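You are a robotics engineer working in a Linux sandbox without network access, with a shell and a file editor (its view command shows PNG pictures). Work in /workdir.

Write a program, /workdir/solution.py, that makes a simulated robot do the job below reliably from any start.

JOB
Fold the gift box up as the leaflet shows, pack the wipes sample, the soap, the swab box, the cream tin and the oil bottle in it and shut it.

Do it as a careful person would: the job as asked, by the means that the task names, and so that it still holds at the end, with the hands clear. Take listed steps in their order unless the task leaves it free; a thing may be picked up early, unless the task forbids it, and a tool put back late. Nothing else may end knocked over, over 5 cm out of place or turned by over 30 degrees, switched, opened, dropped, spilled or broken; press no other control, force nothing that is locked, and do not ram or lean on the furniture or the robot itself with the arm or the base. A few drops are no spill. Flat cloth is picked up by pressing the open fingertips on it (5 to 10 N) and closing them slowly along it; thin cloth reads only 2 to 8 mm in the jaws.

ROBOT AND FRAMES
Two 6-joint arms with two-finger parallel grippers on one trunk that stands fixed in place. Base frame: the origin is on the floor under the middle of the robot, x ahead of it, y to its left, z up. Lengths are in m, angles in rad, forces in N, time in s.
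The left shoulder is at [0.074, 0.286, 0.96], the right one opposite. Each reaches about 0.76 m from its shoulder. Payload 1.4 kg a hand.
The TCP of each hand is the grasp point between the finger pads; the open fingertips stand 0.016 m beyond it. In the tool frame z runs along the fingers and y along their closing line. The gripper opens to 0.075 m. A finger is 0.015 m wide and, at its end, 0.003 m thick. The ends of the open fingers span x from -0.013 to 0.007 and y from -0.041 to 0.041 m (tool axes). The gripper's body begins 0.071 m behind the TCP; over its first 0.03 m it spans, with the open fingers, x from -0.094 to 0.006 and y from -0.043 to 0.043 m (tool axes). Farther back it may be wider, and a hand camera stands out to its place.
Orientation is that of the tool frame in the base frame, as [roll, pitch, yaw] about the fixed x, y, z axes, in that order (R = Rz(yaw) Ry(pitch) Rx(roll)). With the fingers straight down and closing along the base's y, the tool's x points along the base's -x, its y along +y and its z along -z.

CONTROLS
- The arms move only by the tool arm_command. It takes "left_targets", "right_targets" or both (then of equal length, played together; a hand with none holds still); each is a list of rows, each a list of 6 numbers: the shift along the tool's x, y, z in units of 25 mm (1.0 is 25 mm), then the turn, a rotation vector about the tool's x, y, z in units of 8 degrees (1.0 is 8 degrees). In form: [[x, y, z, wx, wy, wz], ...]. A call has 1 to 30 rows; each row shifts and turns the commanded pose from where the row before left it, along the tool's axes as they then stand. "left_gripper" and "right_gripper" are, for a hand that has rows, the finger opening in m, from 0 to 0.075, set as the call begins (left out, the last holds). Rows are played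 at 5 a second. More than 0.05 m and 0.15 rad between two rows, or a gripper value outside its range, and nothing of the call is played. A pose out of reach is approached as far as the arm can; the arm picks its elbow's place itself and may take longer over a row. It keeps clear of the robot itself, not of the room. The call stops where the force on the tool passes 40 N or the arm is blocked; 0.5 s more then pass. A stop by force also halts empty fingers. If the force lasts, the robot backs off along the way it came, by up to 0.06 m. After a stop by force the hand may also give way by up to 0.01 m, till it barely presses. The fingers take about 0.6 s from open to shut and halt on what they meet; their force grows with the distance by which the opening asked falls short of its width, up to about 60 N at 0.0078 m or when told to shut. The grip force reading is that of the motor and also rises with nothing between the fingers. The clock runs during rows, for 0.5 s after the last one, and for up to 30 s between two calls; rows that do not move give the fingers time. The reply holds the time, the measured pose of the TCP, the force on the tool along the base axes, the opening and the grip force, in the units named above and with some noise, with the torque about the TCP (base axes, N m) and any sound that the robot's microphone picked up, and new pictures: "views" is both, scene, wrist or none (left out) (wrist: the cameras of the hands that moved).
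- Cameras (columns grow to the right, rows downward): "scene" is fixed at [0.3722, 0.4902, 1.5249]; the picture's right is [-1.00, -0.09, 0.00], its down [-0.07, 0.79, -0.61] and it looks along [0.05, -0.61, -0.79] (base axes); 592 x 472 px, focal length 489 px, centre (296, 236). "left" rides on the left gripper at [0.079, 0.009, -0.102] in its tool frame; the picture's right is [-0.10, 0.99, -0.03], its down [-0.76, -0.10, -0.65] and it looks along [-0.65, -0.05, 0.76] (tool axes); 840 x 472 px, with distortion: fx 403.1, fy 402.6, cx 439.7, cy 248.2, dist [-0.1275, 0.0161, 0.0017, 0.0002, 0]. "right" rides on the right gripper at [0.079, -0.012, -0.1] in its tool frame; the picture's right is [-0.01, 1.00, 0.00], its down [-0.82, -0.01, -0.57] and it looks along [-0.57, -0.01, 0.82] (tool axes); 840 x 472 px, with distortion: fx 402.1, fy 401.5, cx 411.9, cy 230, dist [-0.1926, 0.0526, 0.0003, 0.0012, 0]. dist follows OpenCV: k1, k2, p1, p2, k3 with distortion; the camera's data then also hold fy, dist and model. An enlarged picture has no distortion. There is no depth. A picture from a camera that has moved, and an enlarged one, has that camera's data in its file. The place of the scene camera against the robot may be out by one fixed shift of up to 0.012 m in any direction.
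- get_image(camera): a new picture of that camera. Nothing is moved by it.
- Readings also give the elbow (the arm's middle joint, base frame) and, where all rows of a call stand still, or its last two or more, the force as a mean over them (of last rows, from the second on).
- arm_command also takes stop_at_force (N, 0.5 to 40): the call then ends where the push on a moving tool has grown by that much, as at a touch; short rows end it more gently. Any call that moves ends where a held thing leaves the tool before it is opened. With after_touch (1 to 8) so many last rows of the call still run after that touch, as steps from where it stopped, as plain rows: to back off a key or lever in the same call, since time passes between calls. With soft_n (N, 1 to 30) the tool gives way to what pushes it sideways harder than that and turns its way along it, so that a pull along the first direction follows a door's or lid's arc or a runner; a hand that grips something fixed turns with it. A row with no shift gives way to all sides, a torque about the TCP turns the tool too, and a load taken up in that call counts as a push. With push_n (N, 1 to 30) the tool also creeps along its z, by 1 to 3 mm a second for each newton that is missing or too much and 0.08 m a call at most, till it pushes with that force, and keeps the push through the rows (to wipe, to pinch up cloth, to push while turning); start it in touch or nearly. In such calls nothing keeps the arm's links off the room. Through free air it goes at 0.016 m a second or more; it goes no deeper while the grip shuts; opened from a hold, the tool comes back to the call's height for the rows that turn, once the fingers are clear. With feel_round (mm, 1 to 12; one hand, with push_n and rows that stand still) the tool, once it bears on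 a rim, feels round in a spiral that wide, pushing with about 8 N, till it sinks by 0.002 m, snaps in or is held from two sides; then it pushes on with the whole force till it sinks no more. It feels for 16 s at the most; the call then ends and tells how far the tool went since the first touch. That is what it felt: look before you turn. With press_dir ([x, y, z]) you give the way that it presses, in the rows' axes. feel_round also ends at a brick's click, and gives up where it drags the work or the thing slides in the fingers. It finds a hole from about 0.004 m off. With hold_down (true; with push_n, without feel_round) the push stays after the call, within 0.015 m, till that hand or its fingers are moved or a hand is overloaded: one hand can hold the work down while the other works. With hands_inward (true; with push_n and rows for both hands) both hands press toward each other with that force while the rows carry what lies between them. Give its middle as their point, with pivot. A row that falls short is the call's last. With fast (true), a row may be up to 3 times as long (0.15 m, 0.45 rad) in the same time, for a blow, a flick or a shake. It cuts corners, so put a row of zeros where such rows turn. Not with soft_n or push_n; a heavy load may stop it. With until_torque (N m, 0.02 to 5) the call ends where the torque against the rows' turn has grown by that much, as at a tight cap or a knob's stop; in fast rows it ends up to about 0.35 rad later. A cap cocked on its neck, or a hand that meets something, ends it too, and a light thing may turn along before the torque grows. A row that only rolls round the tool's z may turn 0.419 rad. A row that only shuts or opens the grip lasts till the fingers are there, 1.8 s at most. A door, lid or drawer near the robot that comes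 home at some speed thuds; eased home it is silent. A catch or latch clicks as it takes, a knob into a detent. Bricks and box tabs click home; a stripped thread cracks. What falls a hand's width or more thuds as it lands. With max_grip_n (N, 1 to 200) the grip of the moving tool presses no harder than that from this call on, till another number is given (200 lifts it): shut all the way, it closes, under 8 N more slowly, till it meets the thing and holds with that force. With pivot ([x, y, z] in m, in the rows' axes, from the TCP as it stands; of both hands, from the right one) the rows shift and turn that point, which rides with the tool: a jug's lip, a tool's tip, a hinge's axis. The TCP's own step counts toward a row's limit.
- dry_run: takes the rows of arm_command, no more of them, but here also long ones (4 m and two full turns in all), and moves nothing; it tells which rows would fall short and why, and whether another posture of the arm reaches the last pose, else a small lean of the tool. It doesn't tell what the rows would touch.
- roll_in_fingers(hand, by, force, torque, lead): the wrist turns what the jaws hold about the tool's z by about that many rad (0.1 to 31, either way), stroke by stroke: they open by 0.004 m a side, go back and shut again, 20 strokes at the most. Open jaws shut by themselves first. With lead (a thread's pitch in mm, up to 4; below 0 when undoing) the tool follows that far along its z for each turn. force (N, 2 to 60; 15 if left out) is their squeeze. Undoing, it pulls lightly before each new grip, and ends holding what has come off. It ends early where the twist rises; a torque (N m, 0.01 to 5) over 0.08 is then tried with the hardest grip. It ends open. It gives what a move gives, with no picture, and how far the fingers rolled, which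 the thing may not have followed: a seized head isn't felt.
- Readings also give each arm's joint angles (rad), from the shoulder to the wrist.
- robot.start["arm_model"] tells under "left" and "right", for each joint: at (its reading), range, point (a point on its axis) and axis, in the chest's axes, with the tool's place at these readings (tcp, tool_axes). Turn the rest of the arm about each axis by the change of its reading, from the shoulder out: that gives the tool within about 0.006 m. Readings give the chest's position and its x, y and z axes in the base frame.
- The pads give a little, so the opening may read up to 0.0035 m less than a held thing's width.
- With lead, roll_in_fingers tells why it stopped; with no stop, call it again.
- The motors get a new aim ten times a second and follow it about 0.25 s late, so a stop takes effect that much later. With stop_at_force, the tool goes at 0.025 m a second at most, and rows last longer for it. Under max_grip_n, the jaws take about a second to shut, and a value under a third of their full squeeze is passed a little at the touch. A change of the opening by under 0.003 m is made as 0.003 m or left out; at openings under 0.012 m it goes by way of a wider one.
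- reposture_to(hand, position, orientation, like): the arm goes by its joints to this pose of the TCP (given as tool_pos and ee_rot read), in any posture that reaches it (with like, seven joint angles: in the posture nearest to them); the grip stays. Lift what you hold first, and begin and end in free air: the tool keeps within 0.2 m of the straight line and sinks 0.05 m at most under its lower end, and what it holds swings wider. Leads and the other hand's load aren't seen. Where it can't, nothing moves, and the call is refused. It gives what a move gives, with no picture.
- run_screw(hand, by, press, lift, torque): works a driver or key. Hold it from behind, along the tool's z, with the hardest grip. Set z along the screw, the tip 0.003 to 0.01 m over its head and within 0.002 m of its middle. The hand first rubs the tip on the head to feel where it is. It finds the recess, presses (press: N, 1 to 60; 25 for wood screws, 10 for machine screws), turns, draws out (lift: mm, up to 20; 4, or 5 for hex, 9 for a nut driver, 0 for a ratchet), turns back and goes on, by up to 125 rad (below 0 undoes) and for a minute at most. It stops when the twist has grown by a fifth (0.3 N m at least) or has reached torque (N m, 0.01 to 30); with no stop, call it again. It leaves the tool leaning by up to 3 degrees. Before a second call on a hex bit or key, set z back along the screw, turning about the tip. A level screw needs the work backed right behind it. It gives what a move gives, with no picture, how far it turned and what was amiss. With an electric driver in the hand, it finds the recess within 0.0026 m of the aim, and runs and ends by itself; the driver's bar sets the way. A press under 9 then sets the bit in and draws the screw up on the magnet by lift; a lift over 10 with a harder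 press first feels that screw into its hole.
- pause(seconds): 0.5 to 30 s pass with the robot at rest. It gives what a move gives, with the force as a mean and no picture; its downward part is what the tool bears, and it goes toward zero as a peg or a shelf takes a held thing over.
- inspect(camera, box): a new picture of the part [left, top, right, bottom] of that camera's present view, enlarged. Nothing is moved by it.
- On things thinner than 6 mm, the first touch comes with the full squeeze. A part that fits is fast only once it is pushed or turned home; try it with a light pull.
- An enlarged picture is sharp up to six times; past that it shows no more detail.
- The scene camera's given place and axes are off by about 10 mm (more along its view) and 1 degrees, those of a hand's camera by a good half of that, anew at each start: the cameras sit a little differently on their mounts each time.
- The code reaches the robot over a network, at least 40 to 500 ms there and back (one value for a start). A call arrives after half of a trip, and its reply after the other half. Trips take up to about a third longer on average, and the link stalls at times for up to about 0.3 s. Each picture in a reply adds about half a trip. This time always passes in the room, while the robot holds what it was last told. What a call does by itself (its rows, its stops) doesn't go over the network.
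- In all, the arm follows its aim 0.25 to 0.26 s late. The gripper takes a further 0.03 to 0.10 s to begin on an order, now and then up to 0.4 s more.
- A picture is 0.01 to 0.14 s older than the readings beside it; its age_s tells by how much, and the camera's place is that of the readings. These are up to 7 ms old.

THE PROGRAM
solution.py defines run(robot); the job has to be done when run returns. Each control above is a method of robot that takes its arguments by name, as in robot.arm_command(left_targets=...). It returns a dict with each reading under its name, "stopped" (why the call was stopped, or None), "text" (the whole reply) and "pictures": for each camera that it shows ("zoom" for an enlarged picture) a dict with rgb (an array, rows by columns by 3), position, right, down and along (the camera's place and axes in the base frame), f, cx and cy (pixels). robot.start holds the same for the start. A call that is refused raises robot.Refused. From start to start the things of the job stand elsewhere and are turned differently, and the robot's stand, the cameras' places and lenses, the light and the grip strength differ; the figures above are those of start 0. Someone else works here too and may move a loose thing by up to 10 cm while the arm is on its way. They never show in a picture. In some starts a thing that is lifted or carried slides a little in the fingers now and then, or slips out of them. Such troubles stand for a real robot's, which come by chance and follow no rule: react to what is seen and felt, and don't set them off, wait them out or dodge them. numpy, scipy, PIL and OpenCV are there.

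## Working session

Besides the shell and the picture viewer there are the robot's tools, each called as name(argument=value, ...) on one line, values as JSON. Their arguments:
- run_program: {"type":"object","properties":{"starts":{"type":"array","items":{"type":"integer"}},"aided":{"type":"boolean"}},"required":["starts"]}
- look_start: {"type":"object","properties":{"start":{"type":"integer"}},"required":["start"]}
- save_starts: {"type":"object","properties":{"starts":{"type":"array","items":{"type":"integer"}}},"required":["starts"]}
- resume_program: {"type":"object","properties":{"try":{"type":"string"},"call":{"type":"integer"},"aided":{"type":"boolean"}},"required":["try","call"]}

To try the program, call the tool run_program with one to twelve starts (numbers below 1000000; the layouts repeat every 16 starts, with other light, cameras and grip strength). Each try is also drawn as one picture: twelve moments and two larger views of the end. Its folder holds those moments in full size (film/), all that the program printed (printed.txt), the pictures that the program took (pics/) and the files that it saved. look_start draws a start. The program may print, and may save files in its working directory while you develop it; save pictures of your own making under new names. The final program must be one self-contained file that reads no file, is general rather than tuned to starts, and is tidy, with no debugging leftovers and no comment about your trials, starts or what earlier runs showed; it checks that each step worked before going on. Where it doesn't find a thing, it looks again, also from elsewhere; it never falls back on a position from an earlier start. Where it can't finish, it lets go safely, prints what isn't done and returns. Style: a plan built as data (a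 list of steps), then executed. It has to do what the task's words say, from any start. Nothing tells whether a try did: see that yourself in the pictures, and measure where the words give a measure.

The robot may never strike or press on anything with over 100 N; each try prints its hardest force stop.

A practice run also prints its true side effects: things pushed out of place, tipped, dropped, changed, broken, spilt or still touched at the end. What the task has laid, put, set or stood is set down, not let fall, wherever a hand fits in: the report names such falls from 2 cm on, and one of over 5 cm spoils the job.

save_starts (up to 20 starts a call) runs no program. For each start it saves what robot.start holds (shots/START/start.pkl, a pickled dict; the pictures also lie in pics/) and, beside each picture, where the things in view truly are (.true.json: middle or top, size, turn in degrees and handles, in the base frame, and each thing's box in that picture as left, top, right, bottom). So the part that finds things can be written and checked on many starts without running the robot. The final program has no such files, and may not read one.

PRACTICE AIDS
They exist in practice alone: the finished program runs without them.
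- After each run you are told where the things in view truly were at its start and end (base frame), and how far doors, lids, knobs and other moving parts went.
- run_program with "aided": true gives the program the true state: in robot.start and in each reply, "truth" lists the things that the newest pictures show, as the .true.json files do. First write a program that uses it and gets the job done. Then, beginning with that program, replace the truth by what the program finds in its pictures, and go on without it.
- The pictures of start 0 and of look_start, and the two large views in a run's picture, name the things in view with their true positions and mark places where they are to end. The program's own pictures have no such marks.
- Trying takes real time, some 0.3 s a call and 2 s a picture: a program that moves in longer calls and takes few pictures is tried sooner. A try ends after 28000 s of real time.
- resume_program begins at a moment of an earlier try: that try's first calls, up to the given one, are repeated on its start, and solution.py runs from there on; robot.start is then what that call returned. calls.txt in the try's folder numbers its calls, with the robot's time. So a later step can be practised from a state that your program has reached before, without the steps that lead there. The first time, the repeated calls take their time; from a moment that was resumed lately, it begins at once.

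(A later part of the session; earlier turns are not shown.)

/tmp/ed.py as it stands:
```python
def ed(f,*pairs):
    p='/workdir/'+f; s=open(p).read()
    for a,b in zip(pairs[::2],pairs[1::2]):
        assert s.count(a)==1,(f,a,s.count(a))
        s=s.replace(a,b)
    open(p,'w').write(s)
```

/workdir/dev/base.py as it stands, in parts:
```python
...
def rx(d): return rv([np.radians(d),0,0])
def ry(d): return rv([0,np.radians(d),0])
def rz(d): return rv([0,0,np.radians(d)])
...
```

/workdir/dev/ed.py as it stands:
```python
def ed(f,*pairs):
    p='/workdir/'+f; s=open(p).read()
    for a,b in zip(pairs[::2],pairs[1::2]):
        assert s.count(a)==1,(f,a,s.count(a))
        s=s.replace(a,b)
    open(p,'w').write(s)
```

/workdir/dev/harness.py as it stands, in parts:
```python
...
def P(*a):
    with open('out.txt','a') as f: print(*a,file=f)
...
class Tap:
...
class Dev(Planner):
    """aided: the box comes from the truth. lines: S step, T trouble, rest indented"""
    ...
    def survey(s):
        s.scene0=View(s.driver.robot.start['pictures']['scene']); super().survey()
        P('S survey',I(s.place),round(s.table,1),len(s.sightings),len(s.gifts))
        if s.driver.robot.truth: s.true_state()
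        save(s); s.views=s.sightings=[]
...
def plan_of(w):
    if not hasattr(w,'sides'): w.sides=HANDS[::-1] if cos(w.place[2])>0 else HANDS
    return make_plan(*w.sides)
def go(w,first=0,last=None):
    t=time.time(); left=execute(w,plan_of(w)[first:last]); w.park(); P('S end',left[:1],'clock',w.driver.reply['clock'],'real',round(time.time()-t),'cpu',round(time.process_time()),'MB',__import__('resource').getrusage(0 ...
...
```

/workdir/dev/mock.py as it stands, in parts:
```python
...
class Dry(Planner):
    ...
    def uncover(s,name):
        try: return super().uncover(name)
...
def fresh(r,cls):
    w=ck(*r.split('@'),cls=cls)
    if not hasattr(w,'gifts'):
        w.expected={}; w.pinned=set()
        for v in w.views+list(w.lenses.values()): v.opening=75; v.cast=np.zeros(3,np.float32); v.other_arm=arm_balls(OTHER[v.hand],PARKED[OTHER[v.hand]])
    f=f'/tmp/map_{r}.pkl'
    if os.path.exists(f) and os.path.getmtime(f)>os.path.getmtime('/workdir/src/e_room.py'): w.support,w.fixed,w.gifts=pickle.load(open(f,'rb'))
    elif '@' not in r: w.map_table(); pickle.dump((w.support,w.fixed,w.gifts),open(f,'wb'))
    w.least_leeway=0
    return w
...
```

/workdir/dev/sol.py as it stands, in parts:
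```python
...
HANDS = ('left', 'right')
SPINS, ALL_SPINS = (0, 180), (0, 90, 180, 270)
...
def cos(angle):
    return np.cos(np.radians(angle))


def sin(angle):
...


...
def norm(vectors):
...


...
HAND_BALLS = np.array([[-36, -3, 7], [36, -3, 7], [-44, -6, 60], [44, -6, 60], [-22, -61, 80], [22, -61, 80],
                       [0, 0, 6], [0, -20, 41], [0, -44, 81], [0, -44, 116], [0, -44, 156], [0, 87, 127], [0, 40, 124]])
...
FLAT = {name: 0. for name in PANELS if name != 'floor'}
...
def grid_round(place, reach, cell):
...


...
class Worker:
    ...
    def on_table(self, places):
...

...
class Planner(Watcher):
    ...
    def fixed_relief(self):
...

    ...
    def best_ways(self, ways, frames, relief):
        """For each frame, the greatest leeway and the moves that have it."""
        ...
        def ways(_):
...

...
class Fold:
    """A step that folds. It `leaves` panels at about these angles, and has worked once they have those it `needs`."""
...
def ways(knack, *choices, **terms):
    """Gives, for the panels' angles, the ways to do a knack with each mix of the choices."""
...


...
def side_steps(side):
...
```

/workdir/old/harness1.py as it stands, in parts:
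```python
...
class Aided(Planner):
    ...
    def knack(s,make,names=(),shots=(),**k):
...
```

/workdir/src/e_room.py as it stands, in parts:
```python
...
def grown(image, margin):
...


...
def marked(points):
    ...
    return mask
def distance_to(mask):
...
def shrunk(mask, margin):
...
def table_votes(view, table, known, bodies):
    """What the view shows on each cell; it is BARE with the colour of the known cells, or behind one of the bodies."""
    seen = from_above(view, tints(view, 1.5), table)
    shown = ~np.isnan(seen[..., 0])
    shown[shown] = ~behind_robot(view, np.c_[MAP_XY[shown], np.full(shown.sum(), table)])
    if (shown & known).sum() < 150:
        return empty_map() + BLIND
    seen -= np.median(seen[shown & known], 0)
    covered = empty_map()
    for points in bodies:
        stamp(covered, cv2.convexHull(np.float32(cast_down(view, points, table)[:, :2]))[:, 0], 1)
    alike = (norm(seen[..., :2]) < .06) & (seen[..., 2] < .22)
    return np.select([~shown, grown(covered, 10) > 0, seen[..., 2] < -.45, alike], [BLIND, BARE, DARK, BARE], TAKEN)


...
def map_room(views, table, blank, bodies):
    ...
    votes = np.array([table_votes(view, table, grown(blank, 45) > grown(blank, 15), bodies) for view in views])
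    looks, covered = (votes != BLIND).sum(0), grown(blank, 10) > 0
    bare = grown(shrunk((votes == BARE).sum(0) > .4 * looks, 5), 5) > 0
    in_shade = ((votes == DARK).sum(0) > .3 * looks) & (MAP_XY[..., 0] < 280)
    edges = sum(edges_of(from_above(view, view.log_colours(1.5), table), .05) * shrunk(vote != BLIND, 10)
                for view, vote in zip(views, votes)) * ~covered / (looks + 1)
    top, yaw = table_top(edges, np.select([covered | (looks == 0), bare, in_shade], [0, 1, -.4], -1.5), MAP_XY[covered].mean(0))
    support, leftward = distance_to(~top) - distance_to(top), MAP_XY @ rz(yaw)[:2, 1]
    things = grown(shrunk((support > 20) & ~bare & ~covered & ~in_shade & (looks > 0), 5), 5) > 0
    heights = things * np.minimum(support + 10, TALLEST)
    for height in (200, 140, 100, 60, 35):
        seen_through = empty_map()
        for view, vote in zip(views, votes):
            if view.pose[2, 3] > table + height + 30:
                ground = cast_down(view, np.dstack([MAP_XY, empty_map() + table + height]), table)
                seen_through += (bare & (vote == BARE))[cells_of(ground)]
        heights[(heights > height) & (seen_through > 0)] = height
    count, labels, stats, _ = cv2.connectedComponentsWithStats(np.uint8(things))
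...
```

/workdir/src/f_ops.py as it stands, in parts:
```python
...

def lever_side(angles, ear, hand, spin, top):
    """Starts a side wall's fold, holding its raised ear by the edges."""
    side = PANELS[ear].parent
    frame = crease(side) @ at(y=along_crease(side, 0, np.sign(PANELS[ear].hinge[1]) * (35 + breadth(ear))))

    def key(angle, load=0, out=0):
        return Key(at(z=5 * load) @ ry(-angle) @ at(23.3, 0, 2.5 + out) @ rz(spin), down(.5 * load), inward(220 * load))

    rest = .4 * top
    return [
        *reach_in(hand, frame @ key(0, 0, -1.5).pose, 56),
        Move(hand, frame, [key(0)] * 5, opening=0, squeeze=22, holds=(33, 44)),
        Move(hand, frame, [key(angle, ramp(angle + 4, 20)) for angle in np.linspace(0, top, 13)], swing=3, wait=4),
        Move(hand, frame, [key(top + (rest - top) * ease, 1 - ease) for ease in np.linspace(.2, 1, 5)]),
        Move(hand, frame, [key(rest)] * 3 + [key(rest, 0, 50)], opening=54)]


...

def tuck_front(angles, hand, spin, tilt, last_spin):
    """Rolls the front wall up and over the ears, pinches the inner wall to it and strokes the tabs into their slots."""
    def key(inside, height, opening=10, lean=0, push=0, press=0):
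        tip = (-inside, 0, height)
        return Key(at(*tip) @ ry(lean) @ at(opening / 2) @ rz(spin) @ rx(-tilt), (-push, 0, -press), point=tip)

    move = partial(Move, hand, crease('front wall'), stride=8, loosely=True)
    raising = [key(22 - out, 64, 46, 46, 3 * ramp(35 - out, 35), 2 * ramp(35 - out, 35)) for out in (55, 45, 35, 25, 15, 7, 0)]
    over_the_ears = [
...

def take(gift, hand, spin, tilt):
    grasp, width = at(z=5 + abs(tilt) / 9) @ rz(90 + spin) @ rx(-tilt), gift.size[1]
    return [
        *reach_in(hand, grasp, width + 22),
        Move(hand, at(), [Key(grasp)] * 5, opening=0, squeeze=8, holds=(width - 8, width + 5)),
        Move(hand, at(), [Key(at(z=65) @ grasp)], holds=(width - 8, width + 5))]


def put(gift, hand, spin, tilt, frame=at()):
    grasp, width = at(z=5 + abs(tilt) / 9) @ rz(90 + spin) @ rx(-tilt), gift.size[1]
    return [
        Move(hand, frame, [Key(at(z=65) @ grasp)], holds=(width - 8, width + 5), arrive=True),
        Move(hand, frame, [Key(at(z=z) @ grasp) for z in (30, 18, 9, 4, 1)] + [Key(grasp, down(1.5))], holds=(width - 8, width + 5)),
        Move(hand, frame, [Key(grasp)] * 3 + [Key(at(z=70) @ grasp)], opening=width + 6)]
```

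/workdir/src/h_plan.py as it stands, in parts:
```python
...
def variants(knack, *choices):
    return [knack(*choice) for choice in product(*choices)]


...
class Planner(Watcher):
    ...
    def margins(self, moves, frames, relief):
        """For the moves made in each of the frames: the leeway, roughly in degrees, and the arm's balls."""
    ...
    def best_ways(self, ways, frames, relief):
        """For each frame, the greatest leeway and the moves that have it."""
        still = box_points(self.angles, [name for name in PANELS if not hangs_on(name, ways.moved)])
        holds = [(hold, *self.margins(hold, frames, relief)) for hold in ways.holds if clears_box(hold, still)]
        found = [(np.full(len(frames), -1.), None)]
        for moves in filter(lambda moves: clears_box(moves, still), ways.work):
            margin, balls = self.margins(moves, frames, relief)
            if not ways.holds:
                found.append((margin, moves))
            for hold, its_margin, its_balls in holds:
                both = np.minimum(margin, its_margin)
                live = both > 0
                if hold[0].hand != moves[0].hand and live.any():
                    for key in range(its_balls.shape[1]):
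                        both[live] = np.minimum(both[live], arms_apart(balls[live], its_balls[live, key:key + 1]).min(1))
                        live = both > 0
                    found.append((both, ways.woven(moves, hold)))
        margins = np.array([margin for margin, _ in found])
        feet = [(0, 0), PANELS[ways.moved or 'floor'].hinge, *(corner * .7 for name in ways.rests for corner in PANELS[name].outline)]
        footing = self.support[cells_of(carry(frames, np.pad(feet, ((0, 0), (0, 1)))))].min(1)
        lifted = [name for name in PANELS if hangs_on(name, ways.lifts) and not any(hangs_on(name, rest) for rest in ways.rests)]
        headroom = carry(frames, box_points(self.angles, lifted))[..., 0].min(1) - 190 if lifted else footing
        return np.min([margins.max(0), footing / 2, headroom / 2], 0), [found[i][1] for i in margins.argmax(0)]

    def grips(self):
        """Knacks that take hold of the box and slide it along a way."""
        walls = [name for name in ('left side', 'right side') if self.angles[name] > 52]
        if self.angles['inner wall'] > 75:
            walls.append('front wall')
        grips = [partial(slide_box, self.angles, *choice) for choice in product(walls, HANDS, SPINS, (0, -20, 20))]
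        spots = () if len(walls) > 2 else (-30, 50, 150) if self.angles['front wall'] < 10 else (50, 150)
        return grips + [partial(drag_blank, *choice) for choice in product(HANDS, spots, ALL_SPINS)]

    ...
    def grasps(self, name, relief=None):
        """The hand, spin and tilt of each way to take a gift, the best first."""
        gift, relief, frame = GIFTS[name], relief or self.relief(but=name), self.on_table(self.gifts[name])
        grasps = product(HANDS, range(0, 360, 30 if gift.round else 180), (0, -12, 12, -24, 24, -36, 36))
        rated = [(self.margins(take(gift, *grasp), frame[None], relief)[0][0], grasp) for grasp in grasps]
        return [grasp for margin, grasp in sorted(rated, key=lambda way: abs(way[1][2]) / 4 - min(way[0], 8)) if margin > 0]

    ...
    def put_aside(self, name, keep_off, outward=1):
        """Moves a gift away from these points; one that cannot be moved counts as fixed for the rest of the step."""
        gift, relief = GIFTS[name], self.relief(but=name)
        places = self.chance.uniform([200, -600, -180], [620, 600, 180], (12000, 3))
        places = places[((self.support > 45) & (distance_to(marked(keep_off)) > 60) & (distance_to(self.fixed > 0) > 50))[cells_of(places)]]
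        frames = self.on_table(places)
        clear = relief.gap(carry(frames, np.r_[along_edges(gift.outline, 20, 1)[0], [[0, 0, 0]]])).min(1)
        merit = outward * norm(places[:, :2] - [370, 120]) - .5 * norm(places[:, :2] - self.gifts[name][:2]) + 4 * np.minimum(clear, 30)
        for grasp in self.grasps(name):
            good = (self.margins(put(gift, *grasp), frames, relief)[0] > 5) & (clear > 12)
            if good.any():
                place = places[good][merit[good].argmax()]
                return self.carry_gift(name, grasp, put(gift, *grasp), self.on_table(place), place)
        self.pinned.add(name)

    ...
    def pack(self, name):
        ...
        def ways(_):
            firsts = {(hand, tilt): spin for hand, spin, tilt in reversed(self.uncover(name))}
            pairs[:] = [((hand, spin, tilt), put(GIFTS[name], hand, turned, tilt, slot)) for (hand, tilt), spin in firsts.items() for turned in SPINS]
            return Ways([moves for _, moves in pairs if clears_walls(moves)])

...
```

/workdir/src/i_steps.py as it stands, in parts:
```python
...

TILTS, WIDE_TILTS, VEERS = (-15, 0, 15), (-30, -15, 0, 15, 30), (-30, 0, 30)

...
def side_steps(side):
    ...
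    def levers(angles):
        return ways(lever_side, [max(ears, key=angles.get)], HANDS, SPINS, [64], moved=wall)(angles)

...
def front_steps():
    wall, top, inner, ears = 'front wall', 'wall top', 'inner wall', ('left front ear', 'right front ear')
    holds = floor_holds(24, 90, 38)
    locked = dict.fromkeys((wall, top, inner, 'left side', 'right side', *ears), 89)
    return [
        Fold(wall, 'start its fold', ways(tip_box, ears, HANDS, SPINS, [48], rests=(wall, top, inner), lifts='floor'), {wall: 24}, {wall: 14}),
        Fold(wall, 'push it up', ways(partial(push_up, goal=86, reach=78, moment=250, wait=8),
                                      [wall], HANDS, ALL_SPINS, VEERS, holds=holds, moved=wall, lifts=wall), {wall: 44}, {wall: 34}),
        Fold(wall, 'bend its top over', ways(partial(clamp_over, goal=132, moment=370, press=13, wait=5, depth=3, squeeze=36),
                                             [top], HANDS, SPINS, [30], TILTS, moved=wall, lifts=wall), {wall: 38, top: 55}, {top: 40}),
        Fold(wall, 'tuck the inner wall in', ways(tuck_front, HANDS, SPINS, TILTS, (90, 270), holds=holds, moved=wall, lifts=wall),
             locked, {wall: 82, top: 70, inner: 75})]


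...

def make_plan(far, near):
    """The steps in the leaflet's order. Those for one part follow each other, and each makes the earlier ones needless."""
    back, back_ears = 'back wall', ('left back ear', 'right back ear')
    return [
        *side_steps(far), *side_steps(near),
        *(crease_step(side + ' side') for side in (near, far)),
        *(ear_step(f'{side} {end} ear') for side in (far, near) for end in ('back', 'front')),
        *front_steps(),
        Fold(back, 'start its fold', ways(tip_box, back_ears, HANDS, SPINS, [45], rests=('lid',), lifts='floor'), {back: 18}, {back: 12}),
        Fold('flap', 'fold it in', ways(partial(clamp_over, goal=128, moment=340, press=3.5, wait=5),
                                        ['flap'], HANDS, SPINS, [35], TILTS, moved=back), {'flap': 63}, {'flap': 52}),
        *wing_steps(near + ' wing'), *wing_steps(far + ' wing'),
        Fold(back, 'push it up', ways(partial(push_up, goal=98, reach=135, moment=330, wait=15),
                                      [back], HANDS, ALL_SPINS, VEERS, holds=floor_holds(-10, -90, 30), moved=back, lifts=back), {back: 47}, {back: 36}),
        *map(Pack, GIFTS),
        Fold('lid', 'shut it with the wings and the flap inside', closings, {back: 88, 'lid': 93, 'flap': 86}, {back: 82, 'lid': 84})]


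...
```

```bash
cd /workdir && python - <<'E'
import sys; sys.path.insert(0,'dev')
from ed import ed
ed('src/f_ops.py','''def take(gift, hand, spin, tilt):
    grasp, width = at(z=5 + abs(tilt) / 9) @ rz(90 + spin) @ rx(-tilt), gift.size[1]
''','''def grasp_of(gift, spin, tilt, step):
    """The hand's pose at a gift; one open fingertip stands `step` higher than the other."""
    lean = np.degrees(np.arcsin(step / (gift.size[1] + 22)))
    return at(z=5 + abs(tilt) / 9 + abs(step) / 4) @ rz(90 + spin) @ ry(lean) @ rx(-tilt)


def take(gift, hand, spin, tilt, step):
    grasp, width = grasp_of(gift, spin, tilt, step), gift.size[1]
''','''def put(gift, hand, spin, tilt, frame=at()):
    grasp, width = at(z=5 + abs(tilt) / 9) @ rz(90 + spin) @ rx(-tilt), gift.size[1]
''','''def put(gift, hand, spin, tilt, step=0, frame=at()):
    grasp, width = grasp_of(gift, spin, tilt, step), gift.size[1]
''')
ed('src/h_plan.py','''"""The hand, spin and tilt of each way''','''"""The hand, spin, tilt and step of each way''',
'''(0, -12, 12, -24, 24, -36, 36))''','''range(-36, 37, 12), [0] if gift.round else (0, -15, 15))''',
'''key=lambda way: abs(way[1][2]) / 4 - min(way[0], 8))''','''key=lambda way: np.abs(way[1][2:]).sum() / 4 - min(way[0], 8))''',
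'''self.margins(put(gift, *grasp), frames''','''self.margins(put(gift, *grasp[:3]), frames''',
'''grasp, put(gift, *grasp), self.on_table(place)''','''grasp, put(gift, *grasp[:3]), self.on_table(place)''',
'''            firsts = {(hand, tilt): spin for hand, spin, tilt in reversed(self.uncover(name))}
            pairs[:] = [((hand, spin, tilt), put(GIFTS[name], hand, turned, tilt, slot)) for (hand, tilt), spin in firsts.items() for turned in SPINS]
''','''            firsts = {(grasp[0], grasp[2]): grasp for grasp in reversed(self.uncover(name))}
            pairs[:] = [(grasp, put(GIFTS[name], hand, spin, tilt, frame=slot)) for (hand, tilt), grasp in firsts.items() for spin in SPINS]
''')
E
dev/build; python dev/mock.py 069_start0 067_start5 067_start6 & python dev/mock.py 071_start7 069_start8; wait
```

```text
069_start0[418,65,-88]|rs|rs>[339,170,-83]|rs|ls>[373,117,-101]|ls>[364,155,-103]|ls|left |right|rbe|rfe>[391,134,-90]|lbe>[370,104,-60]|lfe>[462,80,-47]|fw|fw|fw|fw>[446,49,-38]|bw|flap>[431,30,-18]|lw|lw>[430,0,-4]|rw>[425,-4,43]|rw>[435,-20,42]|bw|wipes gift[338,-279,-111] box[439,-29,40] 0 pinset()  trouble: the wipes sample cannot be got at 54s 311
071_start7[443,221,-96]|ls|ls>[401,223,-98]|ls|rs|rs>[410,239,-106]|rs|right|left |lbe>[372,299,-145]|lfe|rbe>[378,289,-157]|rfe>[411,309,-174]|fw>[455,257,-159] oil[275,-31]|fw>[419,170,-142] soa[562,-239]|fw>[440,155,-146]|fw|bw>[401,143,-143]|flap>[403,127,-154] cre[296,443]|rw|rw>[363,148,-143]|lw>[343,150,-134]|lw|bw>[341,253,-144]|wipes>[359,113,-60]|soap|swab |cream|oil b|lid>[360,101,-10][] 120s 308
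069_start8[495,189,108]|ls>[415,-51,108] oil[616,416] cre[610,-238] soaPIN12[515,-231,-135] swaPIN12[563,-118,-75] at[498,187,106] free 2167 start grips [1 0 0 1 1 0 0 1 1 0 0 1 0 0 0 0 0 0 0 0 0 0 0 0] reach 69[418,67,106][538,287,106] good 174[378,67,-74][538,307,276]  trouble: there is no room for it 7s 308
067_start5[383,335,-9]|rs>[363,315,-9]|rs|rs>[334,288,-12] swa[292,-137]|ls>[454,309,-21]|ls>[360,342,-60]|ls|left |right|rbe>[355,328,-17]|rfe|lbe|lfe>[421,341,-9]|fw|fw|fw|fw>[340,167,12]|bw|flap|lw>[391,146,-12]|lw|rw>[454,129,53]|rw|bw>[469,245,132] oil[347,600]|wipes|soap>[391,144,78]|swab |cream>[369,35,14]|oil b|lid[] 84s 344
067_start6[362,273,-119]|ls|ls|ls|rs>[352,273,-99]|rs|rs|right|left |lbe>[372,285,-136]|lfe|rbe>[352,224,-130]|rfe>[413,288,-174]|fw|fw>[317,178,146]|fw|fw>[330,234,-179]|bw>[364,259,158]|flap>[374,281,167]|rw>[388,284,-168]|rw|lw>[321,247,-128]|lw|bw>[347,254,-176]|wipes>[355,330,-156] at[357,325,-157] free 8289 start grips [1 1 1 1 0 0 0 0 0 0 1 1 0 0 0 0 1 1 1 0 0 0 0 0 0 0 0 0] reach 8147[257,-75,-337][537,445,13] good 0 wip[410,78]|soap>[303,187,-129]|swab |cream|oil b>[320,182,-118]|lid>[381,129,-157][] 99s 347
```

```bash
cd /workdir && python dev/showmap.py 069_start0 069_start8 069_start11 >/dev/null
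```

```text
(no output)
```

View /tmp/map.png

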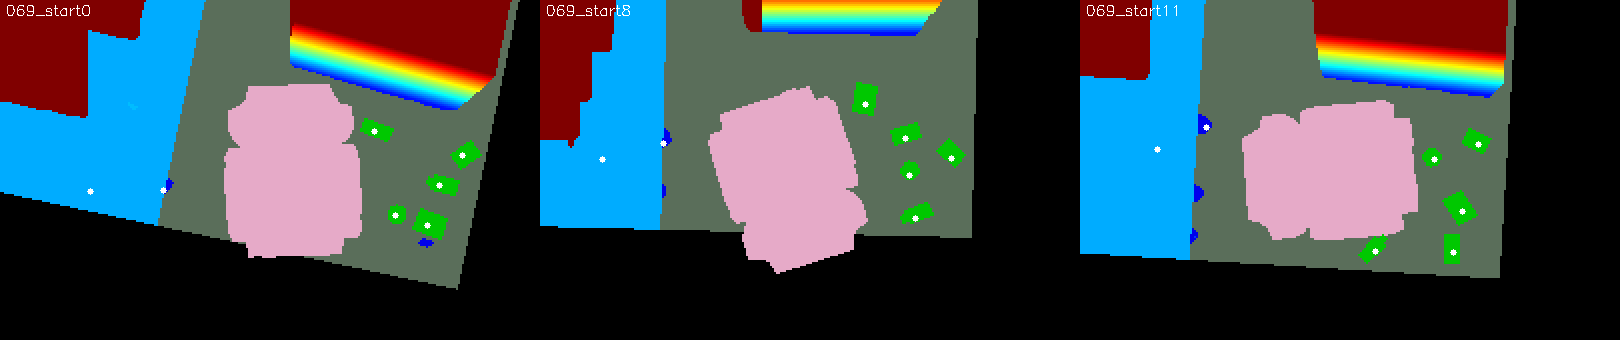

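```bash
cd /workdir && python - <<'E'
import sys; sys.path.insert(0,'dev')
from ed import ed
ed('src/e_room.py','''    things = grown(shrunk((support > 20) & ~bare & ~covered & ~in_shade & (looks > 0), 5), 5) > 0
''','''    for points in bodies:
        in_shade |= distance_to(marked(points)) < 42
    things = grown(shrunk((support > 20) & ~bare & ~covered & ~in_shade & (looks > 0), 5), 5) > 0
''')
ed('src/i_steps.py','''def make_plan(far, near):''','''def order_of_sides(place):
    """The flat blank can be drawn nearer but not turned, so a side that points away from the robot comes first."""
    x, y, yaw = place
    right_first = cos(yaw) > 0 if abs(cos(yaw)) > .45 else sin(yaw) * (y - 60) > 0
    return HANDS[::-1] if right_first else HANDS


def make_plan(far, near):''')
ed('dev/harness.py','HANDS[::-1] if cos(w.place[2])>0 else HANDS','order_of_sides(w.place)')
E
dev/build; python dev/mock.py 069_start0 071_start13 071_start4 & python dev/mock.py 069_start8 071_start7 067_start3; wait
```

```text
069_start8[495,189,108]|rs|rs at[493,185,108] free 6157 start grips [1 0 0 1 1 0 0 1 1 0 0 1 0 0 0 0 0 0 0 0 0 0 0 0] reach 156[413,-155,108][533,285,108] good 409[373,-155,-72][533,305,278]  trouble: there is no room for it 4s 315
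069_start0[418,65,-88]|ls|ls>[299,-90,-83] cre[569,-301] wip[337,-334] swa[593,-223]|ls|rs>[292,-104,-76]|rs|rs|right|left |lbe|lfe>[338,-49,-98]|rbe>[327,-34,-109] swa[253,-297]|rfe>[388,57,-96]|fw>[429,61,-104]|fw>[404,70,-154]|fw>[398,77,-162]|fw|bw|flap|rw|rw>[403,82,-166]|lw>[371,81,-127]|lw>[341,122,-115]|bw>[348,131,-142] cre[384,-247]|wipes>[347,73,-98]|soap|swab |cream|oil b|lid>[360,94,-149][] 86s 311
071_start7[443,221,-96]|ls|ls>[401,223,-98]|ls|rs|rs>[410,239,-106]|rs|right|left |lbe>[372,299,-145]|lfe|rbe>[378,289,-157]|rfe>[411,309,-174]|fw>[455,257,-159] oil[275,-31]|fw>[419,170,-142] soa[562,-239]|fw>[440,155,-146]|fw|bw>[401,143,-143]|flap>[403,127,-154] cre[296,443]|rw|rw>[363,148,-143]|lw>[343,150,-134]|lw|bw>[341,253,-144]|wipes>[359,113,-60]|soap|swab |cream|oil b|lid>[360,101,-10][] 116s 378
071_start13[277,198,73]|rs|rs|rs|ls>[309,182,70]|ls|ls|left |right|rbe>[327,212,56]|rfe>[312,201,26] swa[546,476]|lbe>[404,191,4]|lfe|fw|fw|fw>[408,201,3]|fw>[380,133,35]|bw|flap|lw>[359,125,-26]|lw|rw>[318,109,-54]|rw|bw>[284,249,-134]|wipes|soap|swab |cream>[319,237,-129]|oil b>[316,206,-118]>[299,162,-106]>[266,157,-117]>[284,152,-108]|lid>[347,149,-149][] 117s 387
067_start3[303,141,-73]|ls>[363,161,-73] cre[270,-115]|ls>[277,198,-73]|ls|rs|rs|rs|right|left |lbe>[361,161,-51]|lfe>[380,232,-132]|rbe>[351,230,-128]|rfe>[358,220,-79]|fw>[358,182,-47]|fw>[385,181,-36] cre[402,-145]|fw|fw>[374,135,-4]|bw|flap>[406,114,-8]|rw>[351,112,-58] soa[263,-88]|rw|lw|lw|bw>[397,28,-24]|wipes|soap|swab |cream|oil b>[436,59,-21] oilPIN0[375,-76,-21]>[435,64,-23]|lid>[438,74,-11][] 131s 378
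071_start4[334,263,75]|rs|rs|rs swa[392,577]|ls|ls|ls|left |right|rbe>[357,284,65]|rfe>[340,282,39]|lbe>[397,249,1] wip[598,594]|lfe|fw|fw|fw|fw>[348,161,24]|bw>[363,170,22]|flap|lw>[331,159,-36]|lw|rw>[288,160,-50] soa[503,536]|rw|bw>[326,331,-168]|wipes at[332,321,-170] free 6089 start grips [1 1 1 1 0 0 0 0 0 0 0 0 0 0 0 0 1 1 1 0 0 0 0 0 0 0 0 0] reach 6042[212,-79,-350][532,441,0] good 0 wip[394,87]|soap|swab |cream|oil b|lid>[346,153,176][] 70s 387
```

```bash
cd /workdir && cat > /tmp/t.py <<'E'
import sys; sys.path.insert(0,'dev')
from mock import *
w=fresh('069_start8',Dry); plan=make_plan('right','left'); rel=w.fixed_relief()
xs=np.arange(415,540,30); ys=np.arange(-155,300,40)
pl=np.array([(x,y,108.) for x in xs for y in ys]); fr=w.on_table(pl)
for side in ('right','left'):
  for e in ('front','back'):
    ear=f'{side} {e} ear'; w.angles=dict(FLAT)
    a=w.best_ways(ways(nip_ear,[ear],HANDS,SPINS,moved=side+' side',rests=(ear,))(w.angles),fr,rel)[0]
    w.angles[ear]=15
    b=w.best_ways(ways(lever_side,[ear],HANDS,SPINS,[64],moved=side+' side')(w.angles),fr,rel)[0]
    w.angles[side+' side']=30
    c=w.best_ways(side_steps(side)[2].ways(w.angles),fr,rel)[0]
    print(ear)
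    for r in range(len(xs)): print('  '.join(''.join('.' if v<0 else str(min(9,int(v))) for v in m.reshape(len(xs),-1)[r]) for m in (a,b,c)))
E
python /tmp/t.py
```

```text
right front ear
6699999999..  ............  99999999999.
..49999999..  ............  99999999999.
....699999..  ............  99999999999.
......3897..  ............  99999999999.
......343...  ............  99869999999.
right back ear
............  88896....388  99999999999.
..0000......  9999......59  99999999999.
.....122420.  9995......07  99999999999.
.......0....  998........1  99999999999.
............  99..........  99869999999.
left front ear
4971........  ............  999999999999
3...........  ............  999999996999
............  ............  99999999.899
............  ............  99999993..99
............  ............  9999995....7
left back ear
............  9994.4699999  999999999999
............  9991..269999  999999996999
............  999...0.6999  99999999.899
............  999......499  99999993..99
............  993........6  9999995....7
```

```bash
cd /workdir && python - <<'E'
import sys; sys.path.insert(0,'dev')
from ed import ed
ed('src/f_ops.py','def lever_side(angles, ear, hand, spin, top):','def lever_side(angles, ear, hand, spin, tilt, top=64):',
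'at(23.3, 0, 2.5 + out) @ rz(spin),','at(23.3, 0, 2.5 + out) @ rz(spin) @ rx(-tilt),',
'def tuck_front(angles, hand, spin, tilt, last_spin):','def tuck_front(angles, hand, spin, last_spin, tilt):')
ed('src/h_plan.py','''    return [knack(*choice) for choice in product(*choices)]''','''    """The knack with each mix of the choices; the last choice changes most slowly."""
    return [knack(*choice[::-1]) for choice in product(*choices[::-1])]''',
'''the greatest leeway and the moves that have it."""''','''the greatest leeway, and the first moves that have it or have enough."""''',
'margins.argmax(0)]','np.minimum(margins, 7).argmax(0)]')
ed('src/i_steps.py','(-15, 0, 15), (-30, -15, 0, 15, 30), (-30, 0, 30)','(0, -15, 15), (0, -15, 15, -30, 30), (0, -30, 30)',
'HANDS, SPINS, [64], moved','HANDS, SPINS, (0, -12, 12, -24, 24), moved','TILTS, (90, 270), holds','(90, 270), TILTS, holds')
E
dev/build; python /tmp/t.py | head -12; python dev/mock.py 069_start8 & python dev/mock.py 071_start9; wait
```

```text
right front ear
6699999999..  ............  99999999999.
..49999999..  ............  99999999999.
....699999..  ............  99999999999.
......3897..  ............  99999999999.
......343...  ............  99869999999.
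right back ear
............  ............  99999999999.
..0000......  ............  99999999999.
.....122420.  ............  99999999999.
.......0....  ............  99999999999.
............  ............  99869999999.
071_start9[230,372,117]|rs>[370,272,117] oil[371,-19] wip[516,82] swa[429,37] crePIN3[188,138,0] at[232,372,116] free 376 start grips [0 0 0 1 0 0 0 0 0 0 0 0 0 0 0 0 0 0 0 0 0 0 0 0] reach 4[212,372,116][272,392,116] good 38[352,-8,106][472,152,236]  trouble: there is no room for it 7s 324
069_start8[495,189,108]|rs|rs>[473,205,108]|rs|ls>[441,219,82]|ls|ls|left |right|rbe>[426,221,44]|rfe>[430,229,142]|lbe>[415,255,134]|lfe>[373,242,-168]|fw>[475,255,-153]|fw>[421,208,-162]|fw|fw|bw>[444,267,-173]|flap>[447,301,169]|lw>[435,268,131]|lw>[482,266,152]|rw|rw>[474,274,177]|bw|wipes gift[649,-16,-9] box[473,288,174] 0 pinset()  trouble: the wipes sample cannot be got at 89s 328
```

```bash
cd /workdir && python - <<'E'
import sys; sys.path.insert(0,'dev')
from ed import ed
ed('src/h_plan.py','range(-36, 37, 12)','range(-44, 45, 11)',
'''    def grips(self):''','''    def drag_needed(self, ways):
        """How far the flat blank would have to be dragged for one of the ways."""
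        spots = grid_round(self.place, 240, 30).reshape(-1, 2)
        leeway, _ = self.best_ways(ways, self.on_table(np.c_[spots, np.full(len(spots), self.place[2])]), self.fixed_relief())
        return norm(spots - self.place[:2])[leeway > 2].min(initial=600)

    def grips(self):''')
ed('src/i_steps.py','''def order_of_sides(place):
    """The flat blank can be drawn nearer but not turned, so a side that points away from the robot comes first."""
    x, y, yaw = place
    right_first = cos(yaw) > 0 if abs(cos(yaw)) > .45 else sin(yaw) * (y - 60) > 0
    return HANDS[::-1] if right_first else HANDS
''','''def order_of_sides(job):
    """The handier side comes first, unless the other one points away from the robot: a flat blank cannot be turned."""
    left, right = (job.drag_needed(side_steps(side)[0].ways(FLAT)) for side in HANDS)
    return HANDS if left + 700 * cos(job.place[2]) ** 3 < right else HANDS[::-1]
''')
ed('dev/harness.py','order_of_sides(w.place)','order_of_sides(w)')
E
dev/build; python dev/mock.py 069_start8 071_start10 069_start11 & python dev/mock.py 071_start9 067_start6 071_start1; wait
```

```text
071_start9[230,372,117]|ls cre[233,79]|ls|ls|rs>[285,299,74] oil[349,599] wip[507,264] swa[538,143]|rs>[324,297,52] wip[215,596]|rs|right|left |lbe>[317,336,112]|lfe>[220,266,116]|rbe>[297,286,72]|rfe>[296,302,16] cre[253,32] oil[475,94] wip[367,-4]|fw>[394,138,13] wip[607,148] crePIN45[253,32,43] soaPIN53[293,-33,-51] oilPIN24[475,94,124] swaPIN6[538,143,88] at[292,295,12] free 718 start grips [0 0 0 0 0 0 0 0 0 0 0 0 1 1 1 1 1 1 0 0 0 0 0 0 1 1 1 0 1 1 1 0 1 0 1 0 0 0 0 0 0 0 0 0 0 0 0 0] reach 717[212,195,-168][372,435,182] good 0  trouble: there is no room for it 68s 276
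069_start8[495,189,108]|rs|rs>[473,205,108]|rs|ls>[441,219,82]|ls|ls|left |right|rbe>[426,221,44]|rfe>[430,229,142]|lbe>[415,255,134]|lfe>[373,242,-168]|fw>[475,255,-153]|fw>[421,208,-162]|fw|fw|bw>[444,267,-173]|flap>[447,301,169]|lw>[435,268,131]|lw>[482,266,152]|rw|rw>[474,274,177]|bw|wipes at[473,288,174] free 6711 start grips [0 0 0 0 0 0 0 0 1 1 1 1 0 0 0 0 1 0 1 0 0 0 0 0 0 0 0 0] reach 6609[373,-112,-6][533,388,344] good 0 wip[413,40]|soap>[364,146,-135]|swab |cream|oil b|lid>[380,143,-156][] 110s 327
067_start6[362,273,-119]|ls|ls|ls|rs>[372,273,-109]|rs|rs|right|left |lbe>[372,285,-136]|lfe|rbe>[352,224,-130]|rfe>[413,268,-154]|fw|fw|fw|fw|bw>[410,274,-169]|flap>[404,279,168]|rw>[414,281,-173]|rw|lw>[330,246,-127]|lw|bw>[360,279,-176]|wipes>[327,334,-156] at[328,333,-157] free 8073 start grips [1 1 1 1 0 0 0 0 0 0 0 0 0 0 0 0 1 1 1 0 0 0 0 0 0 0 0 0] reach 7977[248,-67,-337][528,433,13] good 0 wip[407,95]|soap>[315,173,-126]|swab |cream|oil b>[329,169,-118]|lid>[355,106,-156][] 96s 385
071_start10[400,74,-46]|rs>[320,134,-46]|rs|rs|ls>[394,131,-56]|ls>[366,127,-71]|ls|left |right|rbe>[361,131,-100]|rfe|lbe>[352,145,-55]|lfe>[422,111,-4]|fw|fw|fw|fw>[419,100,0]|bw|flap|lw>[435,92,-6]|lw|rw>[434,46,43]|rw|bw>[439,48,26]|wipes|soap|swab |cream>[386,7,19]|oil b|lid[] 90s 352
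071_start1[444,169,-23]|rs>[344,189,-23]|rs swa[320,-101]|rs|ls>[409,178,-47]|ls>[373,191,-56]|ls|left |right|rbe>[347,216,-32]|rfe|lbe|lfe>[437,227,-16]|fw|fw|fw|fw>[363,163,16]|bw>[365,164,5]|flap|lw>[388,164,-18]|lw|rw>[349,129,-56]|rw|bw>[327,290,-170] cre[445,-245]|wipes>[398,135,105]|soap>[391,95,99]|swab |cream>[374,24,24]|oil b|lid[] 101s 385
069_start11[471,122,5]|rs>[351,202,5] oil[276,-210]|rs|rs|ls>[360,185,56]|ls|ls|left |right|rbe|rfe>[358,220,-4]|lbe>[386,200,-20]|lfe>[414,196,-7]|fw>[430,194,-10]|fw|fw|fw>[386,137,1]|bw|flap|lw>[411,148,-11]|lw|rw>[367,104,-57]>[371,116,-64]|rw|bw>[313,53,-36]|wipes>[326,58,-36]|soap|swab |cream|oil b|lid>[345,68,-13][] 113s 354
```

```bash
cd /workdir
cat > solution.py <<'E'
import sys; sys.path.insert(0,'/workdir/dev')
from harness import *
import harness
def run(robot):
    w=Dev(Tap(robot)); w.survey()
    if w.place[2]<-60:
        plan=plan_of(w); P('S iw first')
        plan[14]=Fold('front wall','bend',ways(partial(clamp_over,goal=132,moment=370,press=13,wait=5,depth=8,squeeze=45),['inner wall'],HANDS,SPINS,[30],TILTS,moved='front wall',lifts='front wall'),
            {'front wall':38,'inner wall':55},{('wall top','inner wall'):35})
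        harness.plan_of=lambda w:plan
    go(w)
E
```

```text
(no output)
```

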